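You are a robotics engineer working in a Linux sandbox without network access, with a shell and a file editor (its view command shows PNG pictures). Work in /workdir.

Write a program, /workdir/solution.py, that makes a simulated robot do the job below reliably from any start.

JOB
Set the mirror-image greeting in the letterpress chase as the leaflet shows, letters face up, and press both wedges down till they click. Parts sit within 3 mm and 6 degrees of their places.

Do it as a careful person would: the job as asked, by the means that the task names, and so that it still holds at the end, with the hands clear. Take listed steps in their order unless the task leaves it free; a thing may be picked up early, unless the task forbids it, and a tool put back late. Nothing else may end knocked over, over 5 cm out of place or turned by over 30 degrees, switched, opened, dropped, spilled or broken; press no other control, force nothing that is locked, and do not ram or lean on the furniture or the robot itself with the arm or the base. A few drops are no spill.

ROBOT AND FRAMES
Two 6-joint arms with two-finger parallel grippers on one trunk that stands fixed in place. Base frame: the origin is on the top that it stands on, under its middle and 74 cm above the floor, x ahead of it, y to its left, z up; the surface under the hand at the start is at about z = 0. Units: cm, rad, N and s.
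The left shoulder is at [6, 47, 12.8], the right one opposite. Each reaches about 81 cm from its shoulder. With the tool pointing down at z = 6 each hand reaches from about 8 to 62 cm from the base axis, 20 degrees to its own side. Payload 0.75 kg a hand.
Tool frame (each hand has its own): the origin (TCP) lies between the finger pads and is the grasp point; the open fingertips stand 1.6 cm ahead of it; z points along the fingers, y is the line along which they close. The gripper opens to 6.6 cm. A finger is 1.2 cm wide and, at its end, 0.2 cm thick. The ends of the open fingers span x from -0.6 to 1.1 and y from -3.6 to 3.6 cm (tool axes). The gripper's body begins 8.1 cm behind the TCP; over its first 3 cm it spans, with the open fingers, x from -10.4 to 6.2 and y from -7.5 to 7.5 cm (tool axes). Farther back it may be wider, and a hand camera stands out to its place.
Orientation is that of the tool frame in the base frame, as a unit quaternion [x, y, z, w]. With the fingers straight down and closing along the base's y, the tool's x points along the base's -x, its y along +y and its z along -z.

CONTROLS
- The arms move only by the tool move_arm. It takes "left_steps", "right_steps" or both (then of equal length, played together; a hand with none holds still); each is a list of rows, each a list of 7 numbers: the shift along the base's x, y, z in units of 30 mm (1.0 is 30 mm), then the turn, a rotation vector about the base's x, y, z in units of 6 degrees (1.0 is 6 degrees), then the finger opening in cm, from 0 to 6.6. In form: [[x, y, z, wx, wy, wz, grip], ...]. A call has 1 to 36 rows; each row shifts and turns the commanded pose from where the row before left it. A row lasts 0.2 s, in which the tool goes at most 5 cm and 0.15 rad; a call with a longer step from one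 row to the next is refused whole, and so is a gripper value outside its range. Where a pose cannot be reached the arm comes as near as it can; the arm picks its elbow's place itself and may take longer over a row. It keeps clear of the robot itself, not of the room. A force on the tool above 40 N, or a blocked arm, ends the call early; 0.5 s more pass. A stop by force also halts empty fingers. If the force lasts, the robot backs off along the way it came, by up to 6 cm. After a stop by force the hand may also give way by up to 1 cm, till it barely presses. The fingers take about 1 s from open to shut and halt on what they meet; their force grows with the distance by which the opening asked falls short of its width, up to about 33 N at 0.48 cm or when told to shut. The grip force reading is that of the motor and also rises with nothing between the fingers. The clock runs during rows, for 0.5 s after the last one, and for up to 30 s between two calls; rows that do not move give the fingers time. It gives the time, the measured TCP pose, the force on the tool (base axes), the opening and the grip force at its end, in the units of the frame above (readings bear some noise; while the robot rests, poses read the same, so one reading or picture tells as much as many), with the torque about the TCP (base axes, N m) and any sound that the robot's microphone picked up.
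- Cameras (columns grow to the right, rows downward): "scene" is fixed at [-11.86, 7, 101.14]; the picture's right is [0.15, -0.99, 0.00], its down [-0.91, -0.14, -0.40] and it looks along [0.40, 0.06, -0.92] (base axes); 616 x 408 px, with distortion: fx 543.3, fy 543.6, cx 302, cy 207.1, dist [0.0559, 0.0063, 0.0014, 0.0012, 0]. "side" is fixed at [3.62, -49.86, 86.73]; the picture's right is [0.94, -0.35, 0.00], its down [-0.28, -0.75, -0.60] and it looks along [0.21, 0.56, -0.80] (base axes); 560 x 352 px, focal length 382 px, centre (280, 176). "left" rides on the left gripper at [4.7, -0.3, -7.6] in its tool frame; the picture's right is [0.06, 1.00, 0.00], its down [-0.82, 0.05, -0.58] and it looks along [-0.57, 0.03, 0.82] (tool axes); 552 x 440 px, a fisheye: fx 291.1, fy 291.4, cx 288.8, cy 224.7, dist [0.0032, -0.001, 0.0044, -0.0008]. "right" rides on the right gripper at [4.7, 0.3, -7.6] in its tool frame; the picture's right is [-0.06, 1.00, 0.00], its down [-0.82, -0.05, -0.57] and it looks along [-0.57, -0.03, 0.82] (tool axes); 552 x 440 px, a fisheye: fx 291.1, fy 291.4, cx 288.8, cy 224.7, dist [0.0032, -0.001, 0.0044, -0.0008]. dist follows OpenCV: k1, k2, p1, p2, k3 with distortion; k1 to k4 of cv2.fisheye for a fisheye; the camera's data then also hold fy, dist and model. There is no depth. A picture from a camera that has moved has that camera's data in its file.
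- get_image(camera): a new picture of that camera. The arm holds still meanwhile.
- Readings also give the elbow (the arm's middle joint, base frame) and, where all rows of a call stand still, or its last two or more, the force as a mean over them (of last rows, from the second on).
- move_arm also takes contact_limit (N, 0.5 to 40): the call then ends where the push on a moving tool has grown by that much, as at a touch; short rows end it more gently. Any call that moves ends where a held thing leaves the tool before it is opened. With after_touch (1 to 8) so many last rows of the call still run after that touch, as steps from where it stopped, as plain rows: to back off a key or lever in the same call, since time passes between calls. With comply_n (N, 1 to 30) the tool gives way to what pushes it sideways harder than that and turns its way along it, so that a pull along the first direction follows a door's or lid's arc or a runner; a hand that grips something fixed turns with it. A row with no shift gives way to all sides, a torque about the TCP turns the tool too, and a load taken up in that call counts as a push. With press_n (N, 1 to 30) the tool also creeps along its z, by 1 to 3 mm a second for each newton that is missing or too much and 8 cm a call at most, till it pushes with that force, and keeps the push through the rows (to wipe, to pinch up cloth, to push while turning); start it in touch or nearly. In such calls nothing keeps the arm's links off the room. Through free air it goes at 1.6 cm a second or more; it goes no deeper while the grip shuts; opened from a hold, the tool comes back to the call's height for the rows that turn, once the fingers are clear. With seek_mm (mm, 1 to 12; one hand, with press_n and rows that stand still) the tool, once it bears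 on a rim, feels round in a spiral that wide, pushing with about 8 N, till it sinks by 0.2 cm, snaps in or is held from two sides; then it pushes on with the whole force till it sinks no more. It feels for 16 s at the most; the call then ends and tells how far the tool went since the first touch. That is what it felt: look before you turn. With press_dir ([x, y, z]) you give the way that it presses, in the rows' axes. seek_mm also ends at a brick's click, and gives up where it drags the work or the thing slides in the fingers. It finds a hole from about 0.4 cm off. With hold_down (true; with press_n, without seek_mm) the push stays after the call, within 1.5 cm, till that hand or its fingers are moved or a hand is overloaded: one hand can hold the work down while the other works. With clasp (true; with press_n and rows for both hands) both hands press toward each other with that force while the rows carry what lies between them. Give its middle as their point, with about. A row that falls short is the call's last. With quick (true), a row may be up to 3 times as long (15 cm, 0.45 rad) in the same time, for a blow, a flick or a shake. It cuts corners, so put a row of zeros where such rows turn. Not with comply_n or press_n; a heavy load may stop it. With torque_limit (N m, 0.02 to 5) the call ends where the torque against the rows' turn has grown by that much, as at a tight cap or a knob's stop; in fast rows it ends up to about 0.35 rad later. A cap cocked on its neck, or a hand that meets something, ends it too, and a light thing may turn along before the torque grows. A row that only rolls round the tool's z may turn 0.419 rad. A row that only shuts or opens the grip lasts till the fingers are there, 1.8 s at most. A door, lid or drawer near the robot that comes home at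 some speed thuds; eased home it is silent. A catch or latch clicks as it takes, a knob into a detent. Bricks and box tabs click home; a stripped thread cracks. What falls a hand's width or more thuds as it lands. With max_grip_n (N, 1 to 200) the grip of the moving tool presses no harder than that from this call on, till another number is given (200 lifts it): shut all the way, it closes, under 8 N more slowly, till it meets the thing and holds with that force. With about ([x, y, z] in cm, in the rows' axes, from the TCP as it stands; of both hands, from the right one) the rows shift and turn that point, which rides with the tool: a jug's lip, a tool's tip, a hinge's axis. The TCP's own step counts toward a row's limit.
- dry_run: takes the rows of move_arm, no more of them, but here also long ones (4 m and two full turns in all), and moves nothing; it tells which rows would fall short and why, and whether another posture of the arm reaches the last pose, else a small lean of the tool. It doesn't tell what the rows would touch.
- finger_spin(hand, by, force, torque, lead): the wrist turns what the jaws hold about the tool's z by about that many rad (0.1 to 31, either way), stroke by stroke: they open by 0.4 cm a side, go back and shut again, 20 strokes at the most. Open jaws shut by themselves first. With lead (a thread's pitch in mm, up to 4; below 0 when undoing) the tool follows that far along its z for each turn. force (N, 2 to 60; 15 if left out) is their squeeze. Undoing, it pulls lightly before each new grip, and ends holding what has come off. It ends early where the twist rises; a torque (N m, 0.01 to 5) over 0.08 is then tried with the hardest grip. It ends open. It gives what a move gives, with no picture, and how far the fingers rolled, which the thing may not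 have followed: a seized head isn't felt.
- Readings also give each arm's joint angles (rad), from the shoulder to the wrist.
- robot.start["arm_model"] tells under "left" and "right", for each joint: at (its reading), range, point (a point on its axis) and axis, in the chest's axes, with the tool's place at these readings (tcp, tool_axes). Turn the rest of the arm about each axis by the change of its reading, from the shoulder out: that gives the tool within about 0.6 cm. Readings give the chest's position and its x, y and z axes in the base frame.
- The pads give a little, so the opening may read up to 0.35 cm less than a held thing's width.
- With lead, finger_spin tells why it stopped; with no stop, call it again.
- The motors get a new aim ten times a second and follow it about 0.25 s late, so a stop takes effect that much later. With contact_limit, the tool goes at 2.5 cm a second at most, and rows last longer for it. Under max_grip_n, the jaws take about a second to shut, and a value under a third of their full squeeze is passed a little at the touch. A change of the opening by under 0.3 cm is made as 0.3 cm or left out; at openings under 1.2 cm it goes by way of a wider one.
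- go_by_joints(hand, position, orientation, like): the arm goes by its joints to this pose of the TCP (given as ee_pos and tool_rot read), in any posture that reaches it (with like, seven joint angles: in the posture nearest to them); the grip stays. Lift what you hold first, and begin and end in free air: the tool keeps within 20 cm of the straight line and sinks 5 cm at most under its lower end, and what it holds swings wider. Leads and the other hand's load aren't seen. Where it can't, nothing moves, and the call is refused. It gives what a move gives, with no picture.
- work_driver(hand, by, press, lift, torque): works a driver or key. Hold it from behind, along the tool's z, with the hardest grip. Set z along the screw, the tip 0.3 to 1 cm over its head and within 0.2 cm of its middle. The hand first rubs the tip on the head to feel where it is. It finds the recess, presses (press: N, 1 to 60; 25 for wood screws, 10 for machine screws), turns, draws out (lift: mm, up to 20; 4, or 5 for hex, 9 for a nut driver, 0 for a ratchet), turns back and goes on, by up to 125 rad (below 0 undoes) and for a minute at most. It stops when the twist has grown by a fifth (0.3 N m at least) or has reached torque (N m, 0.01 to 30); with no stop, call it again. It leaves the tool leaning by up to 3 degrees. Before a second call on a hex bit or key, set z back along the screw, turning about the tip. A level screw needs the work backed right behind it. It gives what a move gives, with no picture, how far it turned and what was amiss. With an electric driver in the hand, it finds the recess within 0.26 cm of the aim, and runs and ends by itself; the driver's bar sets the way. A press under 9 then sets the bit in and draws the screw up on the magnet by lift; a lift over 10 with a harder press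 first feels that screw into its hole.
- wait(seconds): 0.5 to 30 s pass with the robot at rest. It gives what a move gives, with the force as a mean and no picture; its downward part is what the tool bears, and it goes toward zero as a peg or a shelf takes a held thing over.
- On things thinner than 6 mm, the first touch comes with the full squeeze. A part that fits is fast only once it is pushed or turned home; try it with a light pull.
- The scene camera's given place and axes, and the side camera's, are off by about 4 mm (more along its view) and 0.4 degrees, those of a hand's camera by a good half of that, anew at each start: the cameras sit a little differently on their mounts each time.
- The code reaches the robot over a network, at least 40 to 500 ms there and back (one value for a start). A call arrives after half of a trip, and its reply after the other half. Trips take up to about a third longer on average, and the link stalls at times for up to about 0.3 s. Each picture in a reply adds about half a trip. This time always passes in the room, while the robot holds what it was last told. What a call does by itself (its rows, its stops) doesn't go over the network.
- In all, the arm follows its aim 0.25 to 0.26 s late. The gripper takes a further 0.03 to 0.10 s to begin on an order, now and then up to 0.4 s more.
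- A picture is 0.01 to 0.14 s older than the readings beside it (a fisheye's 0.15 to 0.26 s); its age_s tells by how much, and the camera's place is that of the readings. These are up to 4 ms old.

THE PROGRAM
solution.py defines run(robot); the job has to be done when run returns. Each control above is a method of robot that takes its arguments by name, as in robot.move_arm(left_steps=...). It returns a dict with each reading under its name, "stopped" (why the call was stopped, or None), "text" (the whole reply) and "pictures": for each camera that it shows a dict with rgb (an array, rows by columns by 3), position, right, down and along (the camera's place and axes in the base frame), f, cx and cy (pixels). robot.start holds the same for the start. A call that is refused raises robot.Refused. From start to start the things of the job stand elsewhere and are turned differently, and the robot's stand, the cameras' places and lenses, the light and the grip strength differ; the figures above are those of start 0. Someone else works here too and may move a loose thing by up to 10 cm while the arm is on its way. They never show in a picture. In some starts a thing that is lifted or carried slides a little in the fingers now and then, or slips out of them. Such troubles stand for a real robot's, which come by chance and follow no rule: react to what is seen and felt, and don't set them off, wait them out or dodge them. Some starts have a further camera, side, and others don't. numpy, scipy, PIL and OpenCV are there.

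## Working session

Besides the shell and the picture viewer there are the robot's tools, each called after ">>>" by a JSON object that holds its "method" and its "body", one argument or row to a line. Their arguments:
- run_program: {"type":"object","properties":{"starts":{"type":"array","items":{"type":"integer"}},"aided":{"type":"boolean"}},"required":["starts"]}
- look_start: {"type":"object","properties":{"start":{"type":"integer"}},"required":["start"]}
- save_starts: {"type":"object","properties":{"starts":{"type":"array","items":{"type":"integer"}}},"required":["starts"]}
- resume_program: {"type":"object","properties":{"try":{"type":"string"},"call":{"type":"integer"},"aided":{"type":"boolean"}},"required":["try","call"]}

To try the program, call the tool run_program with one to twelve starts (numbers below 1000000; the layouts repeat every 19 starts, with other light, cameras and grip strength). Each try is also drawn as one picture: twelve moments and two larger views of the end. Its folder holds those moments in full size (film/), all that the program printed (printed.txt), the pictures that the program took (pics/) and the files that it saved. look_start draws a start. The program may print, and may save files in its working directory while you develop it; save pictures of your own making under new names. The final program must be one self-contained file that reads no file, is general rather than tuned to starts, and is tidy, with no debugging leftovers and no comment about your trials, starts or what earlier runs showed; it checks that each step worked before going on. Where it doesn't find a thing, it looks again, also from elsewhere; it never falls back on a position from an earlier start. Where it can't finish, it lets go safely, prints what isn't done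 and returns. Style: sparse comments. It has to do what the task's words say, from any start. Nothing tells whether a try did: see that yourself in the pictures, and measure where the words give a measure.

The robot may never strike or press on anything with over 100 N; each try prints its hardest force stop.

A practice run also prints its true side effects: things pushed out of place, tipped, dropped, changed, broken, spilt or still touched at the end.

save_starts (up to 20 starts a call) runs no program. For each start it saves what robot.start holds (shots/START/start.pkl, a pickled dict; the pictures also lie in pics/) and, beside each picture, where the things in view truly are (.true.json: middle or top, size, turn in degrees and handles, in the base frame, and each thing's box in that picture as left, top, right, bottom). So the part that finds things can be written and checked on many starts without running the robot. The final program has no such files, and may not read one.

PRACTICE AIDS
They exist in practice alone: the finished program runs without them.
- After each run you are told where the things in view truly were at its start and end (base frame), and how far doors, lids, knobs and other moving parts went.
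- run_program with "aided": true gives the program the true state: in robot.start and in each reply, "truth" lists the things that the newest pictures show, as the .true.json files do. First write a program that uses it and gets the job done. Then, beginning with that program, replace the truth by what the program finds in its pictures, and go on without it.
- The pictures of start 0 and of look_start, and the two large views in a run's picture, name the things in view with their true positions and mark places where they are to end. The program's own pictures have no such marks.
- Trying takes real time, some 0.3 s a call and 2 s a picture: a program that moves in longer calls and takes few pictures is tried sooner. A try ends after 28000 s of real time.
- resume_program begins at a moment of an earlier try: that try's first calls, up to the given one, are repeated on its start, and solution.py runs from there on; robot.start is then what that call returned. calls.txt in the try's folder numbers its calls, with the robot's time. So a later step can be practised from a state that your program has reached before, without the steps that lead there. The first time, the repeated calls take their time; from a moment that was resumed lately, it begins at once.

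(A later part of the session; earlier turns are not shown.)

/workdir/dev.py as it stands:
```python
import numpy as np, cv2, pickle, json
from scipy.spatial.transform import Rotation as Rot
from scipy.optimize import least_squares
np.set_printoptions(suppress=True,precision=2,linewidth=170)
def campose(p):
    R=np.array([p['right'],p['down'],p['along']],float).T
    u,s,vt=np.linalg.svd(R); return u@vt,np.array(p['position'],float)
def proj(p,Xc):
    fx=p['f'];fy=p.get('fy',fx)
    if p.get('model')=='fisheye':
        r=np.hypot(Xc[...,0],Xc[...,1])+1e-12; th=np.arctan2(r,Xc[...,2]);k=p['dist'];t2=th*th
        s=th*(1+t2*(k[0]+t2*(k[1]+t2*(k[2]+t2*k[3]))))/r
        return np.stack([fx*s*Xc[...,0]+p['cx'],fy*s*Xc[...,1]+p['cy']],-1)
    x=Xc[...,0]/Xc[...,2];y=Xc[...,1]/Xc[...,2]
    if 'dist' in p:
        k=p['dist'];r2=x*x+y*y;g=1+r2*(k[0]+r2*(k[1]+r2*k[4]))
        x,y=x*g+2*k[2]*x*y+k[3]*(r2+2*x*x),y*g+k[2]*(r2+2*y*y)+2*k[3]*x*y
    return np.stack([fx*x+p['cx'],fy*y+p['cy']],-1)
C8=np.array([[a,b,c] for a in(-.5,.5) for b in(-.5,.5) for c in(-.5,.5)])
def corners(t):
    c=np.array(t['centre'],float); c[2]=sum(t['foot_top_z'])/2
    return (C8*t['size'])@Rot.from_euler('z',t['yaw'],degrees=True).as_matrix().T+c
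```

View /workdir/tmp/a.png

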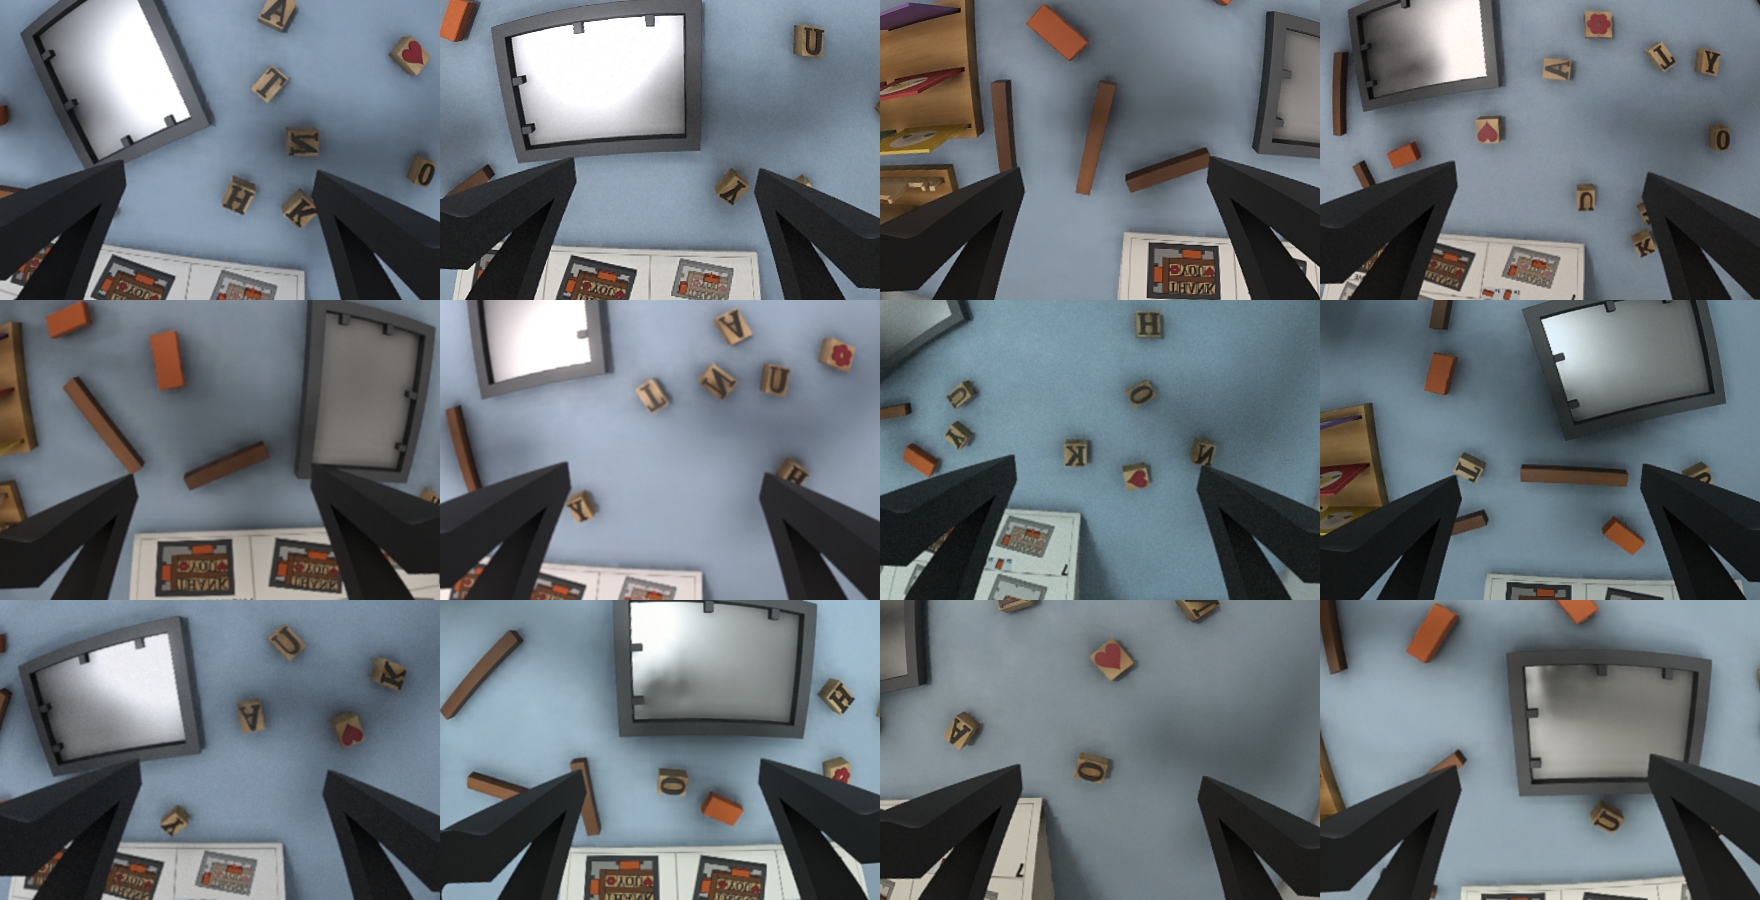

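View /workdir/tmp/b.png

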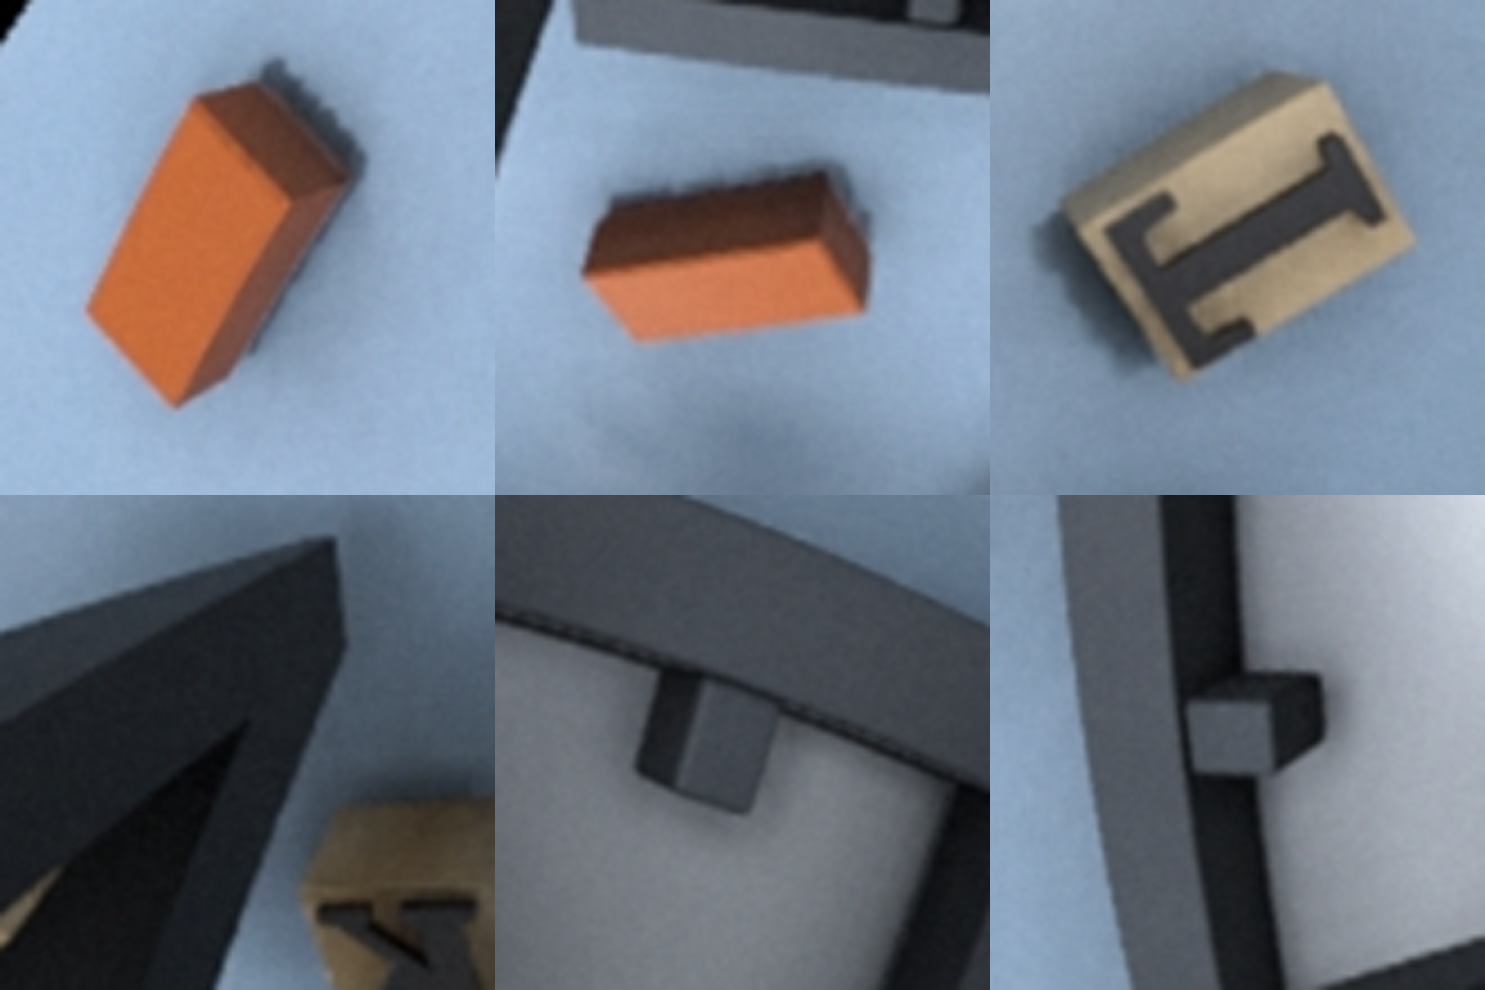

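```bash
cd /workdir; cat > solution.py <<'E'
import numpy as np, pickle, time
from scipy.spatial.transform import Rotation as Rot
np.set_printoptions(suppress=True,precision=2,linewidth=170)
LOG=[]
def down(yaw):
    return Rot.from_euler('z',yaw,degrees=True)*Rot.from_quat([0,1,0,0])
def run(robot):
    st=robot.start; LOG.append(('start',st))
    rng=np.random.default_rng(int(abs(st['left_ee_pos'][0]*1000)))
    cmd={h:[np.array(st[h+'_ee_pos']),0.0,np.zeros(3)] for h in('left','right')}
    def rot(y,t): return Rot.from_rotvec(t)*down(y)
    def go(h,p,y,t=(0,0,0),g=6.6,extra=[],**k):
        p0,y0,t0=cmd[h]; p=np.array(p,float); t=np.array(t,float)
        n=int(max(2,np.ceil(np.linalg.norm(p-p0)/4),np.ceil((abs(y-y0)/57+np.linalg.norm(t-t0))/0.14)))
        rows=[]
        for i in range(n):
            a,b=i/n,(i+1)/n
            w=(rot(y0+(y-y0)*b,t0+(t-t0)*b)*rot(y0+(y-y0)*a,t0+(t-t0)*a).inv()).as_rotvec()
            rows.append(list((p-p0)/n/3)+list(np.degrees(w)/6)+[g])
        rows+=[list(np.array(e)/3)+[0,0,0,g] for e in extra]
        for i in range(0,len(rows),36): r=robot.move_arm(**{h+'_steps':rows[i:i+36]},**k)
        cmd[h]=[p,y,t]
        LOG.append((('go',h,p,y,t,g),r))
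        return r
    def err(h,r): return np.r_[np.array(r[h+'_ee_pos'])-cmd[h][0],np.degrees((Rot.from_quat(r[h+'_tool_rot'])*rot(*cmd[h][1:]).inv()).as_rotvec())]
    def pic(c): LOG.append((('pic',c),robot.get_image(camera=c)))
    go('right',[22,-32,30],20); go('left',[22,35,30],-20); pic('scene')
    for h,s in(('left',1),('right',-1)):
        for i in range(22):
            while True:
                p=np.array([rng.uniform(17,38),s*rng.uniform(-8,32 if s>0 else 22),rng.uniform(5,16)])
                v=p[:2]-[6,47*s]; hd=np.degrees(np.arctan2(v[1],v[0]))
                t=np.array([v[1],-v[0],0])/np.linalg.norm(v)*rng.choice([0,0,rng.uniform(0,0.35)])
                w=p-20*rot(0,t).as_matrix()[:,2]
                if np.linalg.norm(w-[6,47*s,12.8])<58: break
            y=hd+np.clip(cmd[h][1]-hd+rng.uniform(-110,110),-160,160)
            g=6.6 if i%4 else rng.choice([0,1.6,3.0,4.5])
            r=go(h,p,y,t,g,extra=[[0,0,0]]*2); e0=err(h,r)
            if i%3==0:
                r=robot.wait(seconds=2); LOG.append((('wait',h),r)); print(h,'wait',e0,err(h,r))
            elif i%3==1:
                pts=[np.zeros(3)]+[np.array([1,s*-1,1.])*a*(-1)**k for k,a in enumerate([.5,.4,.3,.22,.15,.1,.05])]+[np.zeros(3)]*3
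                r=go(h,p,y,t,g,extra=np.diff(pts,axis=0)); print(h,'dith',e0,err(h,r))
            else:
                o=[]
                for k in range(3):
                    r=go(h,cmd[h][0]+p-r[h+'_ee_pos'],y,t,g); o.append(np.array(r[h+'_ee_pos'])-p)
                print(h,'corr',e0,*o)
            pic(h)
        go(h,[22,33*s,30],-20*s)
    pickle.dump(LOG,open('log.pkl','wb'))
E
```

```text
(no output)
```

>>> {"method": "run_program", "body": {
  "starts": [0,9,12,17],
  "aided": true
}}

```text
start 0: the program ran to its end; ended at 270 s after 165 calls; force stops 0; side effects: none; picture: runs/003_start0/film.png
truly, at the start (base frame, cm): letterpress chase middle [33.0, -1.2, 1.0], turned -95.0 degrees; type letter k block middle [42.8, 28.1, 1.2], turned -162.0 degrees; type letter n block middle [50.6, 30.7, 1.2], turned 90.0 degrees; type letter a block middle [19.4, 37.4, 1.2], turned -25.0 degrees; type letter h block middle [17.7, 12.8, 1.2], turned -48.0 degrees; type letter t block middle [36.7, 16.2, 1.2], turned -40.0 degrees; heart ornament middle [12.7, 19.9, 1.2], turned 39.0 degrees; type letter u block middle [13.1, 25.7, 1.2], turned -13.0 degrees; type letter o block middle [28.6, 22.3, 1.2], turned -144.0 degrees; type letter y block middle [46.7, 7.7, 1.2], turned -7.0 degrees; flower ornament middle [45.7, -11.1, 1.2], turned -171.0 degrees; long spacing bar middle [9.6, -20.2, 0.8], turned -107.0 degrees; long spacing bar middle [38.3, -20.3, 0.8], turned -137.0 degrees; short spacing bar middle [37.1, -27.7, 0.8], turned -177.0 degrees; long locking wedge middle [26.7, -16.8, 1.1], turned 20.0 degrees; short locking wedge middle [17.0, 2.3, 1.1], turned -48.0 degrees
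truly, at the end (base frame, cm): letterpress chase middle [33.0, -1.2, 1.0], turned -95.0 degrees; type letter k block middle [42.8, 28.1, 1.2], turned -162.0 degrees; type letter n block middle [50.6, 30.7, 1.2], turned 90.0 degrees; type letter a block middle [19.4, 37.4, 1.2], turned -25.0 degrees; type letter h block middle [17.7, 12.8, 1.2], turned -48.0 degrees; type letter t block middle [36.7, 16.2, 1.2], turned -40.0 degrees; heart ornament middle [12.7, 19.9, 1.2], turned 39.0 degrees; type letter u block middle [13.1, 25.7, 1.2], turned -13.0 degrees; type letter o block middle [28.6, 22.3, 1.2], turned -144.0 degrees; type letter y block middle [46.7, 7.7, 1.2], turned -7.0 degrees; flower ornament middle [45.7, -11.1, 1.2], turned -171.0 degrees; long spacing bar middle [9.6, -20.2, 0.8], turned -107.0 degrees; long spacing bar middle [38.3, -20.3, 0.8], turned -137.0 degrees; short spacing bar middle [37.1, -27.7, 0.8], turned -177.0 degrees; long locking wedge middle [26.7, -16.8, 1.1], turned 20.0 degrees; short locking wedge middle [17.0, 2.3, 1.1], turned -48.0 degrees
1.74  3.27  1.57  9.08] [ 0.01  0.19 -1.42] [0.11 0.07 0.27] [0.11 0.06 0.3 ]
left wait [ 1.69 -2.07 -1.81  0.59  2.77  8.85] [ 1.67 -2.05 -1.79  0.59  2.77  8.85]
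left dith [ 1.57 -2.12 -1.2   0.93  2.06  9.01] [ 1.55 -1.93 -2.67  2.17  2.39  8.93]
left corr [ 1.76 -2.32 -0.8   0.15  2.22  8.92] [ 0.16  0.03 -0.04] [-0.09  0.07 -0.16] [-0.12  0.07 -0.16]
left wait [ 1.12 -1.94 -1.14  0.32  2.44  8.41] [ 1.17 -1.99 -1.14  0.32  2.44  8.41]
right wait [ 0.12 -0.24  0.05 -1.    0.77  0.34] [ 0.15 -0.2   0.07 -1.    0.77  0.34]
right dith [ 0.08 -0.3  -0.64 -1.94  0.4   0.38] [ 0.18 -0.25 -0.47 -1.93  0.25  0.28]
right corr [ 0.21 -0.28  0.35 -1.14  0.31 -0.43] [ 0.07 -0.03 -0.04] [ 0.02  0.02 -0.06] [-0.08  0.09 -0.06]
right wait [ 0.11 -0.16 -0.02 -1.13  0.18 -0.01] [ 0.11 -0.13 -0.02 -0.97  0.17 -0.01]
right dith [ 0.29  0.07 -0.9  -2.11  0.25  0.03] [ 0.32 -0.01 -0.81 -1.93  0.31 -0.28]
right corr [ 0.27 -0.02 -0.11 -1.44  1.09 -0.  ] [ 0.05  0.   -0.16] [0.02 0.   0.05] [-0.08  0.04  0.02]
right wait [ 0.12 -0.4   0.19 -0.87 -0.11 -0.24] [ 0.13 -0.36  0.2  -0.79 -0.25 -0.24]
right dith [ 0.18  0.17  0.05 -1.01  0.62 -0.08] [ 0.14 -0.14 -0.06 -1.02  0.64 -0.21]
right corr [ 0.22 -0.2  -0.05 -1.25 -0.01  0.09] [0.13 0.09 0.06] [0.11 0.11 0.06] [-0.05  0.09 -0.27]
right wait [ 0.03  0.21 -0.36 -1.48  0.94  0.32] [ 0.02  0.19 -0.34 -1.48  0.94  0.32]
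right dith [ 0.04 -0.29  0.   -0.97  0.06  0.19] [ 0.27 -0.07 -0.14 -1.22  0.14 -0.06]
right corr [-0.06  0.34 -0.2  -1.49  0.79 -0.45] [ 0.16 -0.01  0.07] [ 0.12 -0.16  0.03] [ 0.08 -0.15  0.01]
right wait [ 0.21 -0.06  0.2  -1.48  0.24 -0.2 ] [ 0.19 -0.09  0.2  -1.47  0.24 -0.04]
right dith [ 0.07 -0.43  0.33 -1.03  0.35  0.34] [ 0.25 -0.19  0.22 -1.09  0.45  0.09]
right corr [ 0.37 -0.07 -0.23 -1.45  0.63 -0.72] [0.09 0.03 0.05] [-0.02  0.05  0.07] [-0.11 -0.07  0.04]
right wait [ 0.19  0.01  0.33 -0.51  0.52 -0.2 ] [ 0.17 -0.03  0.31 -0.51  0.52 -0.2 ]
right dith [ 0.27 -0.   -0.03 -1.22  0.53 -0.09] [ 0.36  0.16 -0.99 -2.02  0.9  -0.09]
right corr [ 0.13  0.09 -0.32 -1.16  0.96 -0.33] [ 0.01 -0.01 -0.04] [-0.05 -0.07 -0.01] [-0.04 -0.06  0.01]
right wait [ 0.16 -0.2  -0.01 -1.19  0.39 -0.14] [ 0.18 -0.18  0.   -1.19  0.39 -0.14]
right dith [ 0.19  0.16 -0.66 -1.8   0.94  0.16] [ 0.07 -0.13 -0.62 -2.21  1.02 -0.  ]
right corr [ 0.3   0.11 -0.24 -1.68  0.52  0.04] [ 0.24 -0.   -0.38] [-0.08 -0.05 -0.25] [-0.13 -0.2  -0.19]
right wait [ 0.1   0.08 -0.04 -0.77  0.37 -0.51] [ 0.12  0.11 -0.02 -0.77  0.37 -0.51]

start 9: the program ran to its end; ended at 258 s after 165 calls; force stops 0; side effects: none; picture: runs/003_start9/film.png
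truly, at the start (base frame, cm): letterpress chase middle [22.1, 4.9, 1.0], turned -71.0 degrees; type letter k block middle [43.8, 29.7, 1.2], turned 90.0 degrees; type letter n block middle [42.8, 46.0, 1.2], turned -94.0 degrees; type letter a block middle [19.9, 41.2, 1.2], turned -156.0 degrees; type letter h block middle [27.5, 37.5, 1.2], turned -85.0 degrees; type letter t block middle [35.5, -12.4, 1.2], turned -29.0 degrees; heart ornament middle [46.8, 37.5, 1.2], turned 16.0 degrees; type letter u block middle [35.5, 14.9, 1.2], turned -149.0 degrees; type letter o block middle [35.9, 37.2, 1.2], turned -147.0 degrees; type letter y block middle [41.0, 13.6, 1.2], turned -43.0 degrees; flower ornament middle [20.7, 32.5, 1.2], turned -154.0 degrees; long spacing bar middle [13.6, -14.4, 0.8], turned 170.0 degrees; long spacing bar middle [36.4, -0.4, 0.8], turned -91.0 degrees; short spacing bar middle [43.7, -15.5, 0.8], turned 109.0 degrees; long locking wedge middle [44.2, 6.4, 1.1], turned 54.0 degrees; short locking wedge middle [24.7, -15.1, 1.1], turned 72.0 degrees
truly, at the end (base frame, cm): letterpress chase middle [22.1, 4.9, 1.0], turned -71.0 degrees; type letter k block middle [43.8, 29.7, 1.2], turned 90.0 degrees; type letter n block middle [42.8, 46.0, 1.2], turned -94.0 degrees; type letter a block middle [19.9, 41.2, 1.2], turned -156.0 degrees; type letter h block middle [27.5, 37.5, 1.2], turned -85.0 degrees; type letter t block middle [35.5, -12.4, 1.2], turned -29.0 degrees; heart ornament middle [46.8, 37.5, 1.2], turned 16.0 degrees; type letter u block middle [35.5, 14.9, 1.2], turned -149.0 degrees; type letter o block middle [35.9, 37.2, 1.2], turned -147.0 degrees; type letter y block middle [41.0, 13.6, 1.2], turned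 -43.0 degrees; flower ornament middle [20.7, 32.5, 1.2], turned -154.0 degrees; long spacing bar middle [13.6, -14.4, 0.8], turned 170.0 degrees; long spacing bar middle [36.4, -0.4, 0.8], turned -91.0 degrees; short spacing bar middle [43.7, -15.5, 0.8], turned 109.0 degrees; long locking wedge middle [44.2, 6.4, 1.1], turned 54.0 degrees; short locking wedge middle [24.7, -15.1, 1.1], turned 72.0 degrees
0.03  0.43  0.75  0.75 -0.22] [ 0.11 -0.02  0.34] [0.01 0.09 0.  ] [ 0.01  0.09 -0.04]
left wait [-0.32  0.7  -0.06  1.03  0.89  0.17] [-0.3   0.63 -0.02  0.97  0.74  0.18]
left dith [-0.05 -0.08  0.14  0.12  0.47 -0.28] [-0.14  0.21  0.27  0.42  0.65 -0.22]
left corr [ 0.2   0.24  0.11  0.64  0.36 -0.52] [-0.08  0.04  0.11] [-0.08  0.04  0.11] [-0.08  0.03  0.1 ]
left wait [-0.19  0.   -0.21  0.85  1.03 -0.22] [-0.2   0.01 -0.2   0.85  1.03 -0.07]
right wait [-0.66 -0.92  0.08 -0.73  0.52  0.11] [-0.65 -0.89  0.09 -0.73  0.52  0.11]
right dith [-0.05 -0.4  -0.72 -1.23  0.96  0.44] [-0.14 -0.16 -0.17 -0.78  0.6   0.32]
right corr [-0.07 -0.3   0.11 -1.15  0.04  0.24] [ 0.02 -0.09  0.19] [ 0.01 -0.04  0.12] [-0.03  0.01 -0.09]
right wait [-0.   -0.27  0.7  -0.91 -0.06  0.12] [-0.02 -0.29  0.67 -1.07 -0.04  0.1 ]
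right dith [-0.28 -0.28  0.26 -0.51  0.34 -0.12] [-0.28 -0.31 -0.4  -1.03  0.69 -0.01]
right corr [-0.02 -0.23  0.2  -1.28  0.39  0.44] [-0.02 -0.15  0.04] [ 0.  0. -0.] [-0.01  0.01 -0.  ]
right wait [-0.25 -0.11  0.2  -0.59  0.83  0.28] [-0.27 -0.13  0.19 -0.59  0.83  0.28]
right dith [-0.23 -0.42  0.32 -0.62  0.25  0.27] [-0.07 -0.27  0.02 -0.98  0.31  0.27]
right corr [-0.37 -0.33 -0.08 -1.49  0.96 -0.11] [-0.1  -0.19  0.17] [0.07 0.07 0.34] [0.13 0.17 0.25]
right wait [-0.26 -0.08  0.06 -1.05  1.    0.52] [-0.27 -0.12  0.06 -1.05  1.    0.52]
right dith [-0.49 -0.28  0.61 -0.68  0.81  0.08] [-0.24 -0.17  0.43 -0.77  0.88  0.01]
right corr [-0.41 -0.26 -0.4  -1.73  1.7  -0.18] [0.   0.09 0.46] [0.17 0.12 0.45] [ 0.03 -0.05 -0.12]
right wait [-0.3  -0.12  1.   -0.34  0.5   0.27] [-0.32 -0.15  0.95 -0.45  0.55  0.32]
right dith [ 0.1   0.08  0.22 -0.75  0.58  0.3 ] [-0.12 -0.13  0.2  -0.91  0.6   0.3 ]
right corr [-0.38  0.04  0.07 -0.65  0.15  0.42] [ 0.05 -0.09  0.01] [ 0.05 -0.08 -0.07] [ 0.07 -0.01  0.07]
right wait [-0.16 -0.19  0.42 -0.61 -0.21  0.29] [-0.16 -0.21  0.34 -0.66 -0.31  0.29]
right dith [-0.44 -0.18 -0.23 -1.04  0.63  0.11] [-0.24 -0.21 -0.64 -1.29  0.7   0.11]
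right corr [-0.11  0.04 -0.53 -1.66  1.02 -0.03] [-0.2  -0.12 -0.31] [-0.02  0.01  0.25] [0.07 0.04 0.31]
right wait [-0.37 -0.17  0.31 -1.13  0.6   0.13] [-0.35 -0.15  0.32 -1.13  0.6   0.13]
right dith [-0.11 -0.16 -0.65 -1.95  1.05  0.12] [-0.24 -0.12 -0.52 -1.79  1.03  0.12]
right corr [-0.24 -0.43  0.19 -0.76  0.28  0.41] [-0.11  0.09  0.01] [-0.02  0.07  0.01] [-0.02  0.07  0.02]
right wait [-0.36 -0.16 -0.02 -1.25  0.76  0.39] [-0.38 -0.18 -0.02 -1.25  0.76  0.39]

start 12: the program ran to its end; ended at 304 s after 165 calls; force stops 0; side effects: none; picture: runs/003_start12/film.png
truly, at the start (base frame, cm): letterpress chase middle [32.4, 0.7, 1.0], turned -84.0 degrees; type letter k block middle [28.9, 31.0, 1.2], turned -9.0 degrees; type letter n block middle [18.3, 11.8, 1.2], turned 95.0 degrees; type letter a block middle [34.7, 16.2, 1.2], turned -80.0 degrees; type letter h block middle [14.7, 35.2, 1.2], turned 156.0 degrees; type letter t block middle [16.2, -0.9, 1.2], turned -176.0 degrees; heart ornament middle [35.8, 26.9, 1.2], turned -63.0 degrees; type letter u block middle [26.9, 19.5, 1.2], turned 135.0 degrees; type letter o block middle [16.9, 6.8, 1.2], turned -25.0 degrees; type letter y block middle [48.0, 6.9, 1.2], turned -141.0 degrees; flower ornament middle [16.0, -6.5, 1.2], turned -36.0 degrees; long spacing bar middle [47.4, -5.3, 0.8], turned 101.0 degrees; long spacing bar middle [33.2, -17.4, 0.8], turned -41.0 degrees; short spacing bar middle [35.4, -28.6, 0.8], turned 13.0 degrees; long locking wedge middle [22.3, -15.2, 1.1], turned 84.0 degrees; short locking wedge middle [45.7, -20.9, 1.1], turned 6.0 degrees
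truly, at the end (base frame, cm): letterpress chase middle [32.4, 0.7, 1.0], turned -84.0 degrees; type letter k block middle [28.9, 31.0, 1.2], turned -9.0 degrees; type letter n block middle [18.3, 11.8, 1.2], turned 95.0 degrees; type letter a block middle [34.7, 16.2, 1.2], turned -80.0 degrees; type letter h block middle [14.7, 35.2, 1.2], turned 156.0 degrees; type letter t block middle [16.2, -0.9, 1.2], turned -176.0 degrees; heart ornament middle [35.8, 26.9, 1.2], turned -63.0 degrees; type letter u block middle [26.9, 19.5, 1.2], turned 135.0 degrees; type letter o block middle [16.9, 6.8, 1.2], turned -25.0 degrees; type letter y block middle [48.0, 6.9, 1.2], turned -141.0 degrees; flower ornament middle [16.0, -6.5, 1.2], turned -36.0 degrees; long spacing bar middle [47.4, -5.3, 0.8], turned 101.0 degrees; long spacing bar middle [33.2, -17.4, 0.8], turned -41.0 degrees; short spacing bar middle [35.4, -28.6, 0.8], turned 13.0 degrees; long locking wedge middle [22.3, -15.2, 1.1], turned 84.0 degrees; short locking wedge middle [45.7, -20.9, 1.1], turned 6.0 degrees
4  1.04  0.44  0.71] [ 0.04 -0.06 -0.73] [-0.01  0.04 -0.19] [-0.06  0.1  -0.04]
left wait [ 1.14 -1.27 -0.63  0.74  0.32  0.23] [ 1.15 -1.29 -0.62  0.74  0.32  0.23]
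left dith [ 0.89 -1.41 -0.74  0.91  0.58  0.53] [ 1.03 -1.5  -1.64  1.71  0.82  0.42]
left corr [ 0.89 -1.47 -1.06  1.37  0.68 -0.06] [ 0.36 -0.12  0.05] [-0.02  0.1   0.03] [-0.03  0.11  0.04]
left wait [ 0.91 -1.32 -0.69  0.77  0.41 -0.07] [ 0.93 -1.35 -0.69  0.77  0.41 -0.07]
right wait [-0.03 -0.45  0.42 -0.58  0.72 -0.04] [ 0.01 -0.4   0.45 -0.36  0.59 -0.04]
right dith [ 0.12 -0.16  0.24 -1.11  0.75  0.34] [ 0.4  -0.02 -0.02 -1.3   0.92  0.34]
right corr [ 0.36 -0.1   0.55 -0.17  0.3   0.62] [0.01 0.08 0.14] [-0.08 -0.03 -0.17] [-0.08 -0.03 -0.21]
right wait [ 0.18 -0.14  0.24 -0.24  0.27  0.45] [ 0.18 -0.12  0.24 -0.24  0.27  0.45]
right dith [ 0.36  0.07 -0.6  -0.96  1.14  0.01] [ 0.22 -0.09 -0.35 -1.04  1.22  0.08]
right corr [ 0.09  0.11 -0.3  -1.11  1.04  0.54] [ 0.07  0.11 -0.18] [0.05 0.04 0.07] [-0.01 -0.03  0.04]
right wait [ 0.25  0.27  0.19 -0.87  0.65  0.52] [ 0.23  0.24  0.17 -0.87  0.65  0.52]
right dith [ 0.14 -0.29  0.36 -0.59  0.64 -0.01] [ 0.12 -0.17  0.26 -0.91  0.78  0.25]
right corr [-0.01 -0.28 -0.59 -2.81  1.3   0.22] [0.16 0.01 0.05] [0.11 0.06 0.09] [-0.01  0.14  0.11]
right wait [ 0.39 -0.07  0.73 -0.2   0.36  0.29] [ 0.36 -0.11  0.68 -0.32  0.37  0.29]
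right dith [ 0.3  -0.03  0.16 -0.91  0.66  0.82] [ 0.07 -0.06  0.14 -0.73  0.71  0.51]
right corr [-0.05 -0.27  0.25 -0.49  1.14  0.14] [ 0.14 -0.01 -0.05] [ 0.05  0.06 -0.05] [ 0.05  0.06 -0.04]
right wait [ 0.11 -0.05 -0.37 -1.88  1.66  0.13] [ 0.09 -0.07 -0.35 -1.77  1.63  0.13]
right dith [-0.08 -0.2   0.11 -1.43  0.95  0.01] [-0.04 -0.17 -0.36 -1.72  1.09  0.22]
right corr [-0.09 -0.04 -0.32 -1.29  1.33  0.67] [-0.07 -0.11 -0.1 ] [-0.07 -0.21 -0.1 ] [ 0.01 -0.04  0.17]
right wait [ 0.07 -0.23 -0.04 -1.08  0.42  0.28] [ 0.07 -0.2  -0.03 -1.08  0.42  0.28]
right dith [-0.1  -0.11 -0.86 -2.54  0.85  0.29] [ 0.09 -0.3  -0.9  -2.54  0.85  0.29]
right corr [ 0.28  0.13 -0.78 -2.01  0.8   0.65] [-0.04 -0.21 -0.3 ] [ 0.   -0.09  0.15] [0.02 0.01 0.31]
right wait [ 0.06  0.01  0.54 -0.02  0.18  0.54] [ 0.06 -0.01  0.46 -0.1   0.26  0.54]
right dith [-0.06 -0.25  0.1  -1.28  1.16  0.36] [ 0.07 -0.14 -0.31 -1.5   1.3   0.36]
right corr [ 0.04 -0.18  0.05 -0.97  1.01  0.2 ] [ 0.08 -0.14  0.08] [ 0.01 -0.01 -0.03] [ 0.    0.01 -0.04]
right wait [ 0.19 -0.03 -0.36 -1.78  1.05  0.67] [ 0.17 -0.07 -0.34 -1.78  1.05  0.67]

start 17: the program ran to its end; ended at 262 s after 165 calls; force stops 0; side effects: none; picture: runs/003_start17/film.png
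truly, at the start (base frame, cm): letterpress chase middle [31.9, 5.0, 1.0], turned -90.0 degrees; type letter k block middle [31.1, 25.0, 1.2], turned 13.0 degrees; type letter n block middle [31.1, 41.7, 1.2], turned 42.0 degrees; type letter a block middle [44.6, 18.8, 1.2], turned -130.0 degrees; type letter h block middle [25.3, 23.4, 1.2], turned 20.0 degrees; type letter t block middle [12.2, 3.0, 1.2], turned -139.0 degrees; heart ornament middle [37.7, 34.2, 1.2], turned 133.0 degrees; type letter u block middle [42.5, 5.0, 1.2], turned 148.0 degrees; type letter o block middle [48.8, 32.7, 1.2], turned -12.0 degrees; type letter y block middle [20.7, 36.8, 1.2], turned 91.0 degrees; flower ornament middle [21.9, 29.8, 1.2], turned -152.0 degrees; long spacing bar middle [16.6, -24.3, 0.8], turned 4.0 degrees; long spacing bar middle [37.7, -15.9, 0.8], turned -61.0 degrees; short spacing bar middle [53.6, -23.5, 0.8], turned -111.0 degrees; long locking wedge middle [21.6, -11.6, 1.1], turned -41.0 degrees; short locking wedge middle [19.9, 1.4, 1.1], turned -54.0 degrees
truly, at the end (base frame, cm): letterpress chase middle [31.9, 5.0, 1.0], turned -90.0 degrees; type letter k block middle [31.1, 25.0, 1.2], turned 13.0 degrees; type letter n block middle [31.1, 41.7, 1.2], turned 42.0 degrees; type letter a block middle [44.6, 18.8, 1.2], turned -130.0 degrees; type letter h block middle [25.3, 23.4, 1.2], turned 20.0 degrees; type letter t block middle [12.2, 3.0, 1.2], turned -139.0 degrees; heart ornament middle [37.7, 34.2, 1.2], turned 133.0 degrees; type letter u block middle [42.5, 5.0, 1.2], turned 148.0 degrees; type letter o block middle [48.8, 32.7, 1.2], turned -12.0 degrees; type letter y block middle [20.7, 36.8, 1.2], turned 91.0 degrees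; flower ornament middle [16.8, 32.1, 1.2], turned -152.0 degrees; long spacing bar middle [16.6, -24.3, 0.8], turned 4.0 degrees; long spacing bar middle [37.7, -15.9, 0.8], turned -61.0 degrees; short spacing bar middle [53.6, -23.5, 0.8], turned -111.0 degrees; long locking wedge middle [21.6, -11.6, 1.1], turned -41.0 degrees; short locking wedge middle [19.9, 1.4, 1.1], turned -54.0 degrees
7 -0.33  1.68  0.75 -0.08] [-0.09  0.19 -0.33] [-0.02  0.    0.13] [ 0.01 -0.06  0.2 ]
left wait [ 0.14 -0.02  0.6   0.17  0.59 -0.36] [ 0.14  0.02  0.53  0.17  0.59 -0.36]
left dith [ 0.3   0.48 -0.    1.34  0.39  0.14] [ 0.31  0.37 -0.47  1.74  0.49 -0.01]
left corr [ 0.17  0.06  0.05  0.88  1.46 -0.32] [0.07 0.12 0.06] [-0.03  0.11  0.1 ] [-0.01 -0.08  0.11]
left wait [-0.09  0.3  -0.04  0.91  0.74 -0.09] [-0.07  0.27 -0.03  0.91  0.63 -0.08]
right wait [-0.27 -0.45  0.52 -0.4   0.61 -0.15] [-0.24 -0.41  0.54 -0.4   0.61 -0.15]
right dith [-0.3  -0.17  0.17 -1.08  1.39 -0.14] [-0.3  -0.29  0.13 -1.02  1.28 -0.03]
right corr [-0.05 -0.31  0.13 -0.53  0.84  0.5 ] [ 0.09 -0.12  0.03] [ 0.03 -0.01  0.1 ] [-0.04  0.04  0.02]
right wait [-0.19 -0.35 -0.54 -1.33  0.98  0.46] [-0.19 -0.36 -0.5  -1.33  0.98  0.46]
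right dith [-0.06 -0.13 -0.19 -1.04  0.6   0.19] [-0.21 -0.35 -0.15 -1.21  0.88  0.19]
right corr [-0.27 -0.36 -0.49 -1.58  1.14  0.47] [0.12 0.01 0.43] [0.18 0.09 0.43] [ 0.04 -0.05 -0.07]
right wait [ 0.07 -0.4   0.5  -0.48  0.65 -0.01] [ 0.07 -0.38  0.48 -0.59  0.86 -0.01]
right dith [ 0.   -0.18  0.51 -0.89  0.25 -0.02] [-0.13 -0.32  0.52 -1.1   0.34 -0.02]
right corr [-0.39 -0.35  0.49 -0.72  0.14  0.66] [-0.    0.07 -0.01] [ 0.02  0.08 -0.01] [ 0.04  0.07 -0.01]
right wait [-0.35 -0.35  0.37 -1.35  0.33  0.23] [-0.34 -0.34  0.35 -1.19  0.32  0.23]
right dith [ 0.04 -0.03 -0.12 -1.48  0.61  0.25] [-0.13 -0.2  -0.1  -1.6   0.8   0.26]
right corr [-0.14 -0.26  0.53 -0.89  0.37  0.18] [ 0.01 -0.12  0.02] [ 0.03 -0.08  0.02] [ 0.02 -0.06 -0.  ]
right wait [ 0.01 -0.24  0.27 -1.38  0.23  0.12] [ 0.   -0.26  0.27 -1.38  0.23  0.12]
right dith [-0.12 -0.23  0.17 -1.93  0.56  0.12] [-0.06 -0.34  0.06 -1.93  0.56  0.12]
right corr [-0.05 -0.42  0.54 -0.98 -0.05  0.11] [ 0.05 -0.13  0.07] [0.08 0.1  0.04] [ 0.02  0.13 -0.01]
right wait [ 0.08 -0.08  0.42 -1.26  0.11  0.51] [ 0.06 -0.11  0.41 -1.26  0.11  0.51]
right dith [ 0.17 -0.31  1.08 -0.79 -0.1  -0.1 ] [ 0.06 -0.34  0.62 -1.29  0.06  0.14]
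right corr [ 0.15 -0.48  0.42 -0.46 -0.15 -0.23] [0.07 0.03 0.07] [-0.1   0.11  0.07] [-0.11  0.11  0.05]
right wait [ 0.06 -0.38  0.36 -0.8  -0.13  0.4 ] [ 0.06 -0.36  0.36 -0.8  -0.13  0.4 ]
right dith [ 0.03 -0.29 -0.43 -1.62  0.54  0.02] [-0.   -0.32 -0.74 -1.89  0.75  0.1 ]
right corr [-0.08 -0.38 -0.91 -2.58  0.56  0.57] [0.09 0.03 0.98] [0.14 0.14 0.36] [ 0.03 -0.1  -0.58]
right wait [-0.05 -0.22  0.12 -1.49  0.47 -0.01] [-0.06 -0.24  0.13 -1.38  0.42 -0.01]
```

```bash
cd /workdir; mkdir -p src; cat > kin.py <<'E'
from dev import *
JO=[0,1,3,4,5,6]
def rv(w): return cv2.Rodrigues(np.asarray(w,float))[0]
class Kin:
    def __init__(s,st,h):
        m=st['arm_model'][h]
        s.q0=np.array(m['at'])[JO]; s.pt=np.array(m['point'])[JO]+[0,0,12.8]; a=np.array(m['axis'])[JO]; s.ax=a/np.linalg.norm(a,axis=1)[:,None]
        s.p0=np.array(m['tcp'])+[0,0,12.8]; u,_,vt=np.linalg.svd(np.array(m['tool_axes']).T); s.R0=u@vt
    def fk(s,q,full=False):
        R=np.eye(3);t=np.zeros(3);A=[];P=[]
        for j in range(6):
            A.append(R@s.ax[j]);P.append(R@s.pt[j]+t)
            Rj=rv(s.ax[j]*(q[j]-s.q0[j])); t=t+R@(s.pt[j]-Rj@s.pt[j]); R=R@Rj
        p=R@s.p0+t; R=R@s.R0
        if not full: return R,p
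        A=np.array(A);P=np.array(P)
        return R,p,np.r_[np.cross(A,p-P).T,A.T],A,P
    def ik(s,R,p,q):
        q=q.copy()
        for _ in range(20):
            R1,p1,J,_,_=s.fk(q,True); e=np.r_[p-p1,Rot.from_matrix(R@R1.T).as_rotvec()]
            d=np.linalg.solve(J,e); q+=d
            if abs(d).max()<1e-6: break
        return q
def down(yaw): return Rot.from_euler('z',yaw,degrees=True)*Rot.from_quat([0,1,0,0])
E
cat > a2.py <<'E'
from kin import *
for s,h in((9,'left'),(17,'right')):
    L=pickle.load(open(f'runs/003_start{s}/log.pkl','rb')); K=Kin(L[0][1],h); qp=None; n=0
    for tag,r in L[1:]:
        if tag[0]=='go' and tag[1]==h:
            q=np.array(r[h+'_joint angles'])[JO]; R,p,J,_,_=K.fk(q,True)
            qc=K.ik((Rot.from_rotvec(tag[4])*down(tag[3])).as_matrix(),tag[2],q)
            tau=J.T@np.r_[np.array(r[h+'_contact_force'])/100,r[h+'_ft_torque']]
            n+=1
            if qp is not None and n<24: print('dq',np.round((q-qp)*1000).astype(int),'q-qc',np.round((q-qc)*1000).astype(int),'tau',tau,'fk',p-r[h+'_ee_pos'])
            qp=q
    print()
E
python3 a2.py
```

```text
dq [ 561 1223 -979    0 -449 -412] q-qc [ -2  22 -26   0  21  -2] tau [0.13 2.85 5.46 0.01 4.11 0.01] fk [-0.   -0.04  0.03]
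dq [-327 -635 1203    2 -635 -504] q-qc [  5  21 -15   3  26   3] tau [-0.05  0.18 -3.29 -0.1  -1.8  -0.06] fk [-0.02 -0.02 -0.04]
dq [ -3  -9  15   0 -12  -7] q-qc [ 2 12  0  3 14 -4] tau [ 0.17  1.32 -0.29  0.09 -0.61  0.04] fk [-0.05 -0.01 -0.04]
dq [   64   -24  -165    -2   497 -1180] q-qc [-4 16  5  1 10 -3] tau [-0.21  1.74  1.33 -0.2  -0.33 -0.01] fk [ 0.01  0.01 -0.01]
dq [  4   0 -28   0  26   0] q-qc [-4 12  6  1 11 -7] tau [-0.02  1.46  1.77 -0.13  0.14 -0.06] fk [ 0.   -0.01 -0.02]
dq [ 0  0 -2  0  0  0] q-qc [-4  9  3  1 14 -7] tau [-0.18  1.42  2.51 -0.17  0.96 -0.04] fk [ 0.01  0.01 -0.02]
dq [0 0 0 0 0 0] q-qc [-4  9 -1  1 20 -7] tau [-0.38  0.65  1.   -0.29  0.48 -0.01] fk [-0.    0.03 -0.03]
dq [-112 -306  499   -2 -199 -703] q-qc [  3  13 -23  -2  31   6] tau [-0.12 -0.21 -2.91  0.01 -1.4   0.04] fk [-0.01  0.02  0.02]
dq [  21 -124  143    0  -24 -262] q-qc [ -1   5 -22  -2  33   6] tau [-0.09 -0.22 -2.67  0.11 -1.22  0.08] fk [ 0.02 -0.02  0.04]
dq [ 2 -5 14 -1 -7 -7] q-qc [ 1  0 -8 -3 26 -1] tau [-0.19  0.19 -0.3  -0.09 -0.48 -0.  ] fk [-0.    0.03  0.01]
dq [-304  400 -714    5  314  569] q-qc [ -2   4  -5   3  18 -10] tau [ 0.16  0.97  3.84 -0.01  1.76 -0.03] fk [ 0.05 -0.01  0.03]
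dq [  0  10 -14   0   5   0] q-qc [-1  6 -7  3 20 -9] tau [ 0.09  0.83  3.49 -0.09  1.62 -0.04] fk [ 0.02 -0.    0.02]
dq [ 0  0 -1  0  4  0] q-qc [ -1   8 -10   3  25  -9] tau [ 0.08  0.78  2.55 -0.12  1.14 -0.05] fk [-0.  0.  0.]
dq [0 0 0 0 0 0] q-qc [ -1   8 -13   3  27 -10] tau [ 0.15  0.4   1.49 -0.05  0.68 -0.06] fk [-0.03  0.01  0.  ]
dq [412 -58  78   0 -18 478] q-qc [ -6  11 -17   3  29  -9] tau [-0.36  0.16 -2.5  -0.07 -1.71  0.03] fk [ 0.01 -0.03  0.03]
dq [  85 -115  185   -4  -71  853] q-qc [ -4  12 -15  -1  25 -10] tau [-0.07 -0.22 -3.34  0.02 -1.72 -0.01] fk [0.04 0.02 0.01]
dq [ 0 -3  9  0 -7  6] q-qc [-4  9 -6 -1 18 -4] tau [-0.06  0.78 -0.39 -0.09 -0.92  0.01] fk [-0.01 -0.01  0.02]
dq [ 229  621 -831    2  206 -653] q-qc [-7  1  2  1 14 -2] tau [-0.11  1.34  4.51  0.06  2.9   0.04] fk [ 0.02 -0.    0.01]
dq [  5  16 -31   0  16   0] q-qc [-8  4 -3  1 17 -8] tau [-0.64  1.74  4.23 -0.2   2.52 -0.01] fk [0.04 0.06 0.03]
dq [ 4  2 -2  0  1  2] q-qc [ -4  10 -11   1  21  -6] tau [-0.22  1.18  2.82 -0.01  1.65 -0.03] fk [-0.03 -0.02 -0.07]
dq [0 0 0 0 0 0] q-qc [ -2  13 -17   1  24  -4] tau [-0.3  -0.05  1.06 -0.04  0.97 -0.  ] fk [-0.03 -0.02 -0.07]
dq [-550 -363  743    2 -366    7] q-qc [ -3  25 -11   3  20  -5] tau [-0.02 -0.41 -3.78  0.09 -2.01  0.05] fk [-0.01  0.03 -0.04]

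dq [ 124  606 -108    2 -492  -45] q-qc [ -4 -13   0   5  25  -3] tau [-0.23  0.77  3.21 -0.1   2.18  0.05] fk [0.01 0.01 0.03]
dq [  -4  -44  353    2 -290 -410] q-qc [  0   5 -13   7  39  -2] tau [ 0.16  0.19 -3.02  0.25 -1.75  0.06] fk [-0.02 -0.    0.  ]
dq [-2 -3  5 -2 -3 -2] q-qc [-2  2 -8  5 36 -4] tau [-0.09  1.09 -0.38  0.03 -0.79  0.04] fk [-0.   -0.03  0.02]
dq [ 203  441 -791    9   56  157] q-qc [ -6  -4  -2  14  19 -17] tau [0.24 1.15 4.11 0.19 2.72 0.06] fk [-0.01  0.01  0.06]
dq [  0  11 -15  -2   5   0] q-qc [ -8  -5   0  12  19 -19] tau [-0.23  1.33  4.37  0.03  2.9   0.04] fk [-0.01  0.01  0.03]
dq [ 2  1 -4  0  1  3] q-qc [ -9  -7   0  13  19 -19] tau [-0.09  0.91  3.89  0.05  2.66  0.05] fk [-0.01  0.02  0.04]
dq [ 1  2  0 -2  0  2] q-qc [ -8  -5  -3  11  22 -18] tau [-0.34 -0.33  0.64 -0.01  0.74  0.02] fk [ 0.04 -0.03  0.01]
dq [-227 -167  403  -10  -89 1161] q-qc [ -3  14  -5  -1  21 -10] tau [ 0.52  0.37 -3.72  0.01 -2.54 -0.1 ] fk [ 0.08 -0.03 -0.04]
dq [114 -89  89   0 137 160] q-qc [  0  11 -11  -1  21  -2] tau [-0.43  0.51 -3.65 -0.13 -3.04  0.01] fk [0.   0.01 0.  ]
dq [ 0 -6  7  0  3  0] q-qc [ 0  5 -4 -1 24 -2] tau [-0.07  1.19 -0.6   0.04 -0.99  0.01] fk [0.01 0.03 0.03]
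dq [-187 -101   14   -3  -14  133] q-qc [ 1 12 -3 -4 25 -7] tau [ 0.08  1.8  -0.66 -0.12 -1.11 -0.04] fk [0.01 0.04 0.01]
dq [ -2   0 -31   0  19   0] q-qc [-3  3 -4 -4 22 -8] tau [ 0.37  1.77  2.32  0.05  0.6  -0.06] fk [ 0.05 -0.02 -0.  ]
dq [ 0  0  0  0 -5  2] q-qc [ -5   2 -17  -4  32  -8] tau [-0.27 -0.53 -2.56 -0.24 -1.32 -0.05] fk [ 0.06 -0.03  0.01]
dq [  2   0  19   0 -17   2] q-qc [ -4   4 -15  -3  30  -8] tau [-0.09 -0.6  -2.57 -0.12 -1.28 -0.05] fk [-0.01  0.02 -0.04]
dq [  149   339  -572     8   340 -1617] q-qc [ -7  -1 -15   5  31  -9] tau [-0.04 -0.05  1.48 -0.13  1.43  0.02] fk [-0.04  0.03 -0.  ]
dq [ 139 -709 1080   -8 -372 1924] q-qc [ -2  -3 -16  -4  35   1] tau [-0.31  0.27 -1.8  -0.04 -1.4   0.06] fk [ 0.04 -0.01  0.02]
dq [ 4 -3  3  0  2  1] q-qc [  2  -6 -13  -4  37   2] tau [-0.07  0.72 -0.36  0.14 -0.89  0.07] fk [0.01 0.06 0.01]
dq [-145  710 -968   -4  251  774] q-qc [  5 -14   8  -8  17  -6] tau [0.34 1.74 4.58 0.27 2.82 0.01] fk [ 0.02  0.01 -0.01]
dq [  0  28 -30   0   6   0] q-qc [  7 -10   4  -8  22  -4] tau [-0.01  1.94  4.41  0.11  2.63  0.01] fk [-0.04  0.02 -0.05]
dq [-2  0 -2  0  0  0] q-qc [ 5 -8 -2 -8 23 -3] tau [0.21 1.17 3.88 0.19 2.57 0.  ] fk [ 0.05 -0.01  0.01]
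dq [0 0 0 0 0 0] q-qc [ 6 -6 -6 -8 25 -2] tau [ 0.53 -0.16  1.17  0.3   1.06  0.01] fk [ 0.03 -0.    0.01]
dq [ 218   87  -87    2 -203  145] q-qc [ 4 -7 -7 -5 34  1] tau [ 0.28  0.53  2.31  0.02  1.99 -0.05] fk [ 0.05 -0.02  0.09]
```

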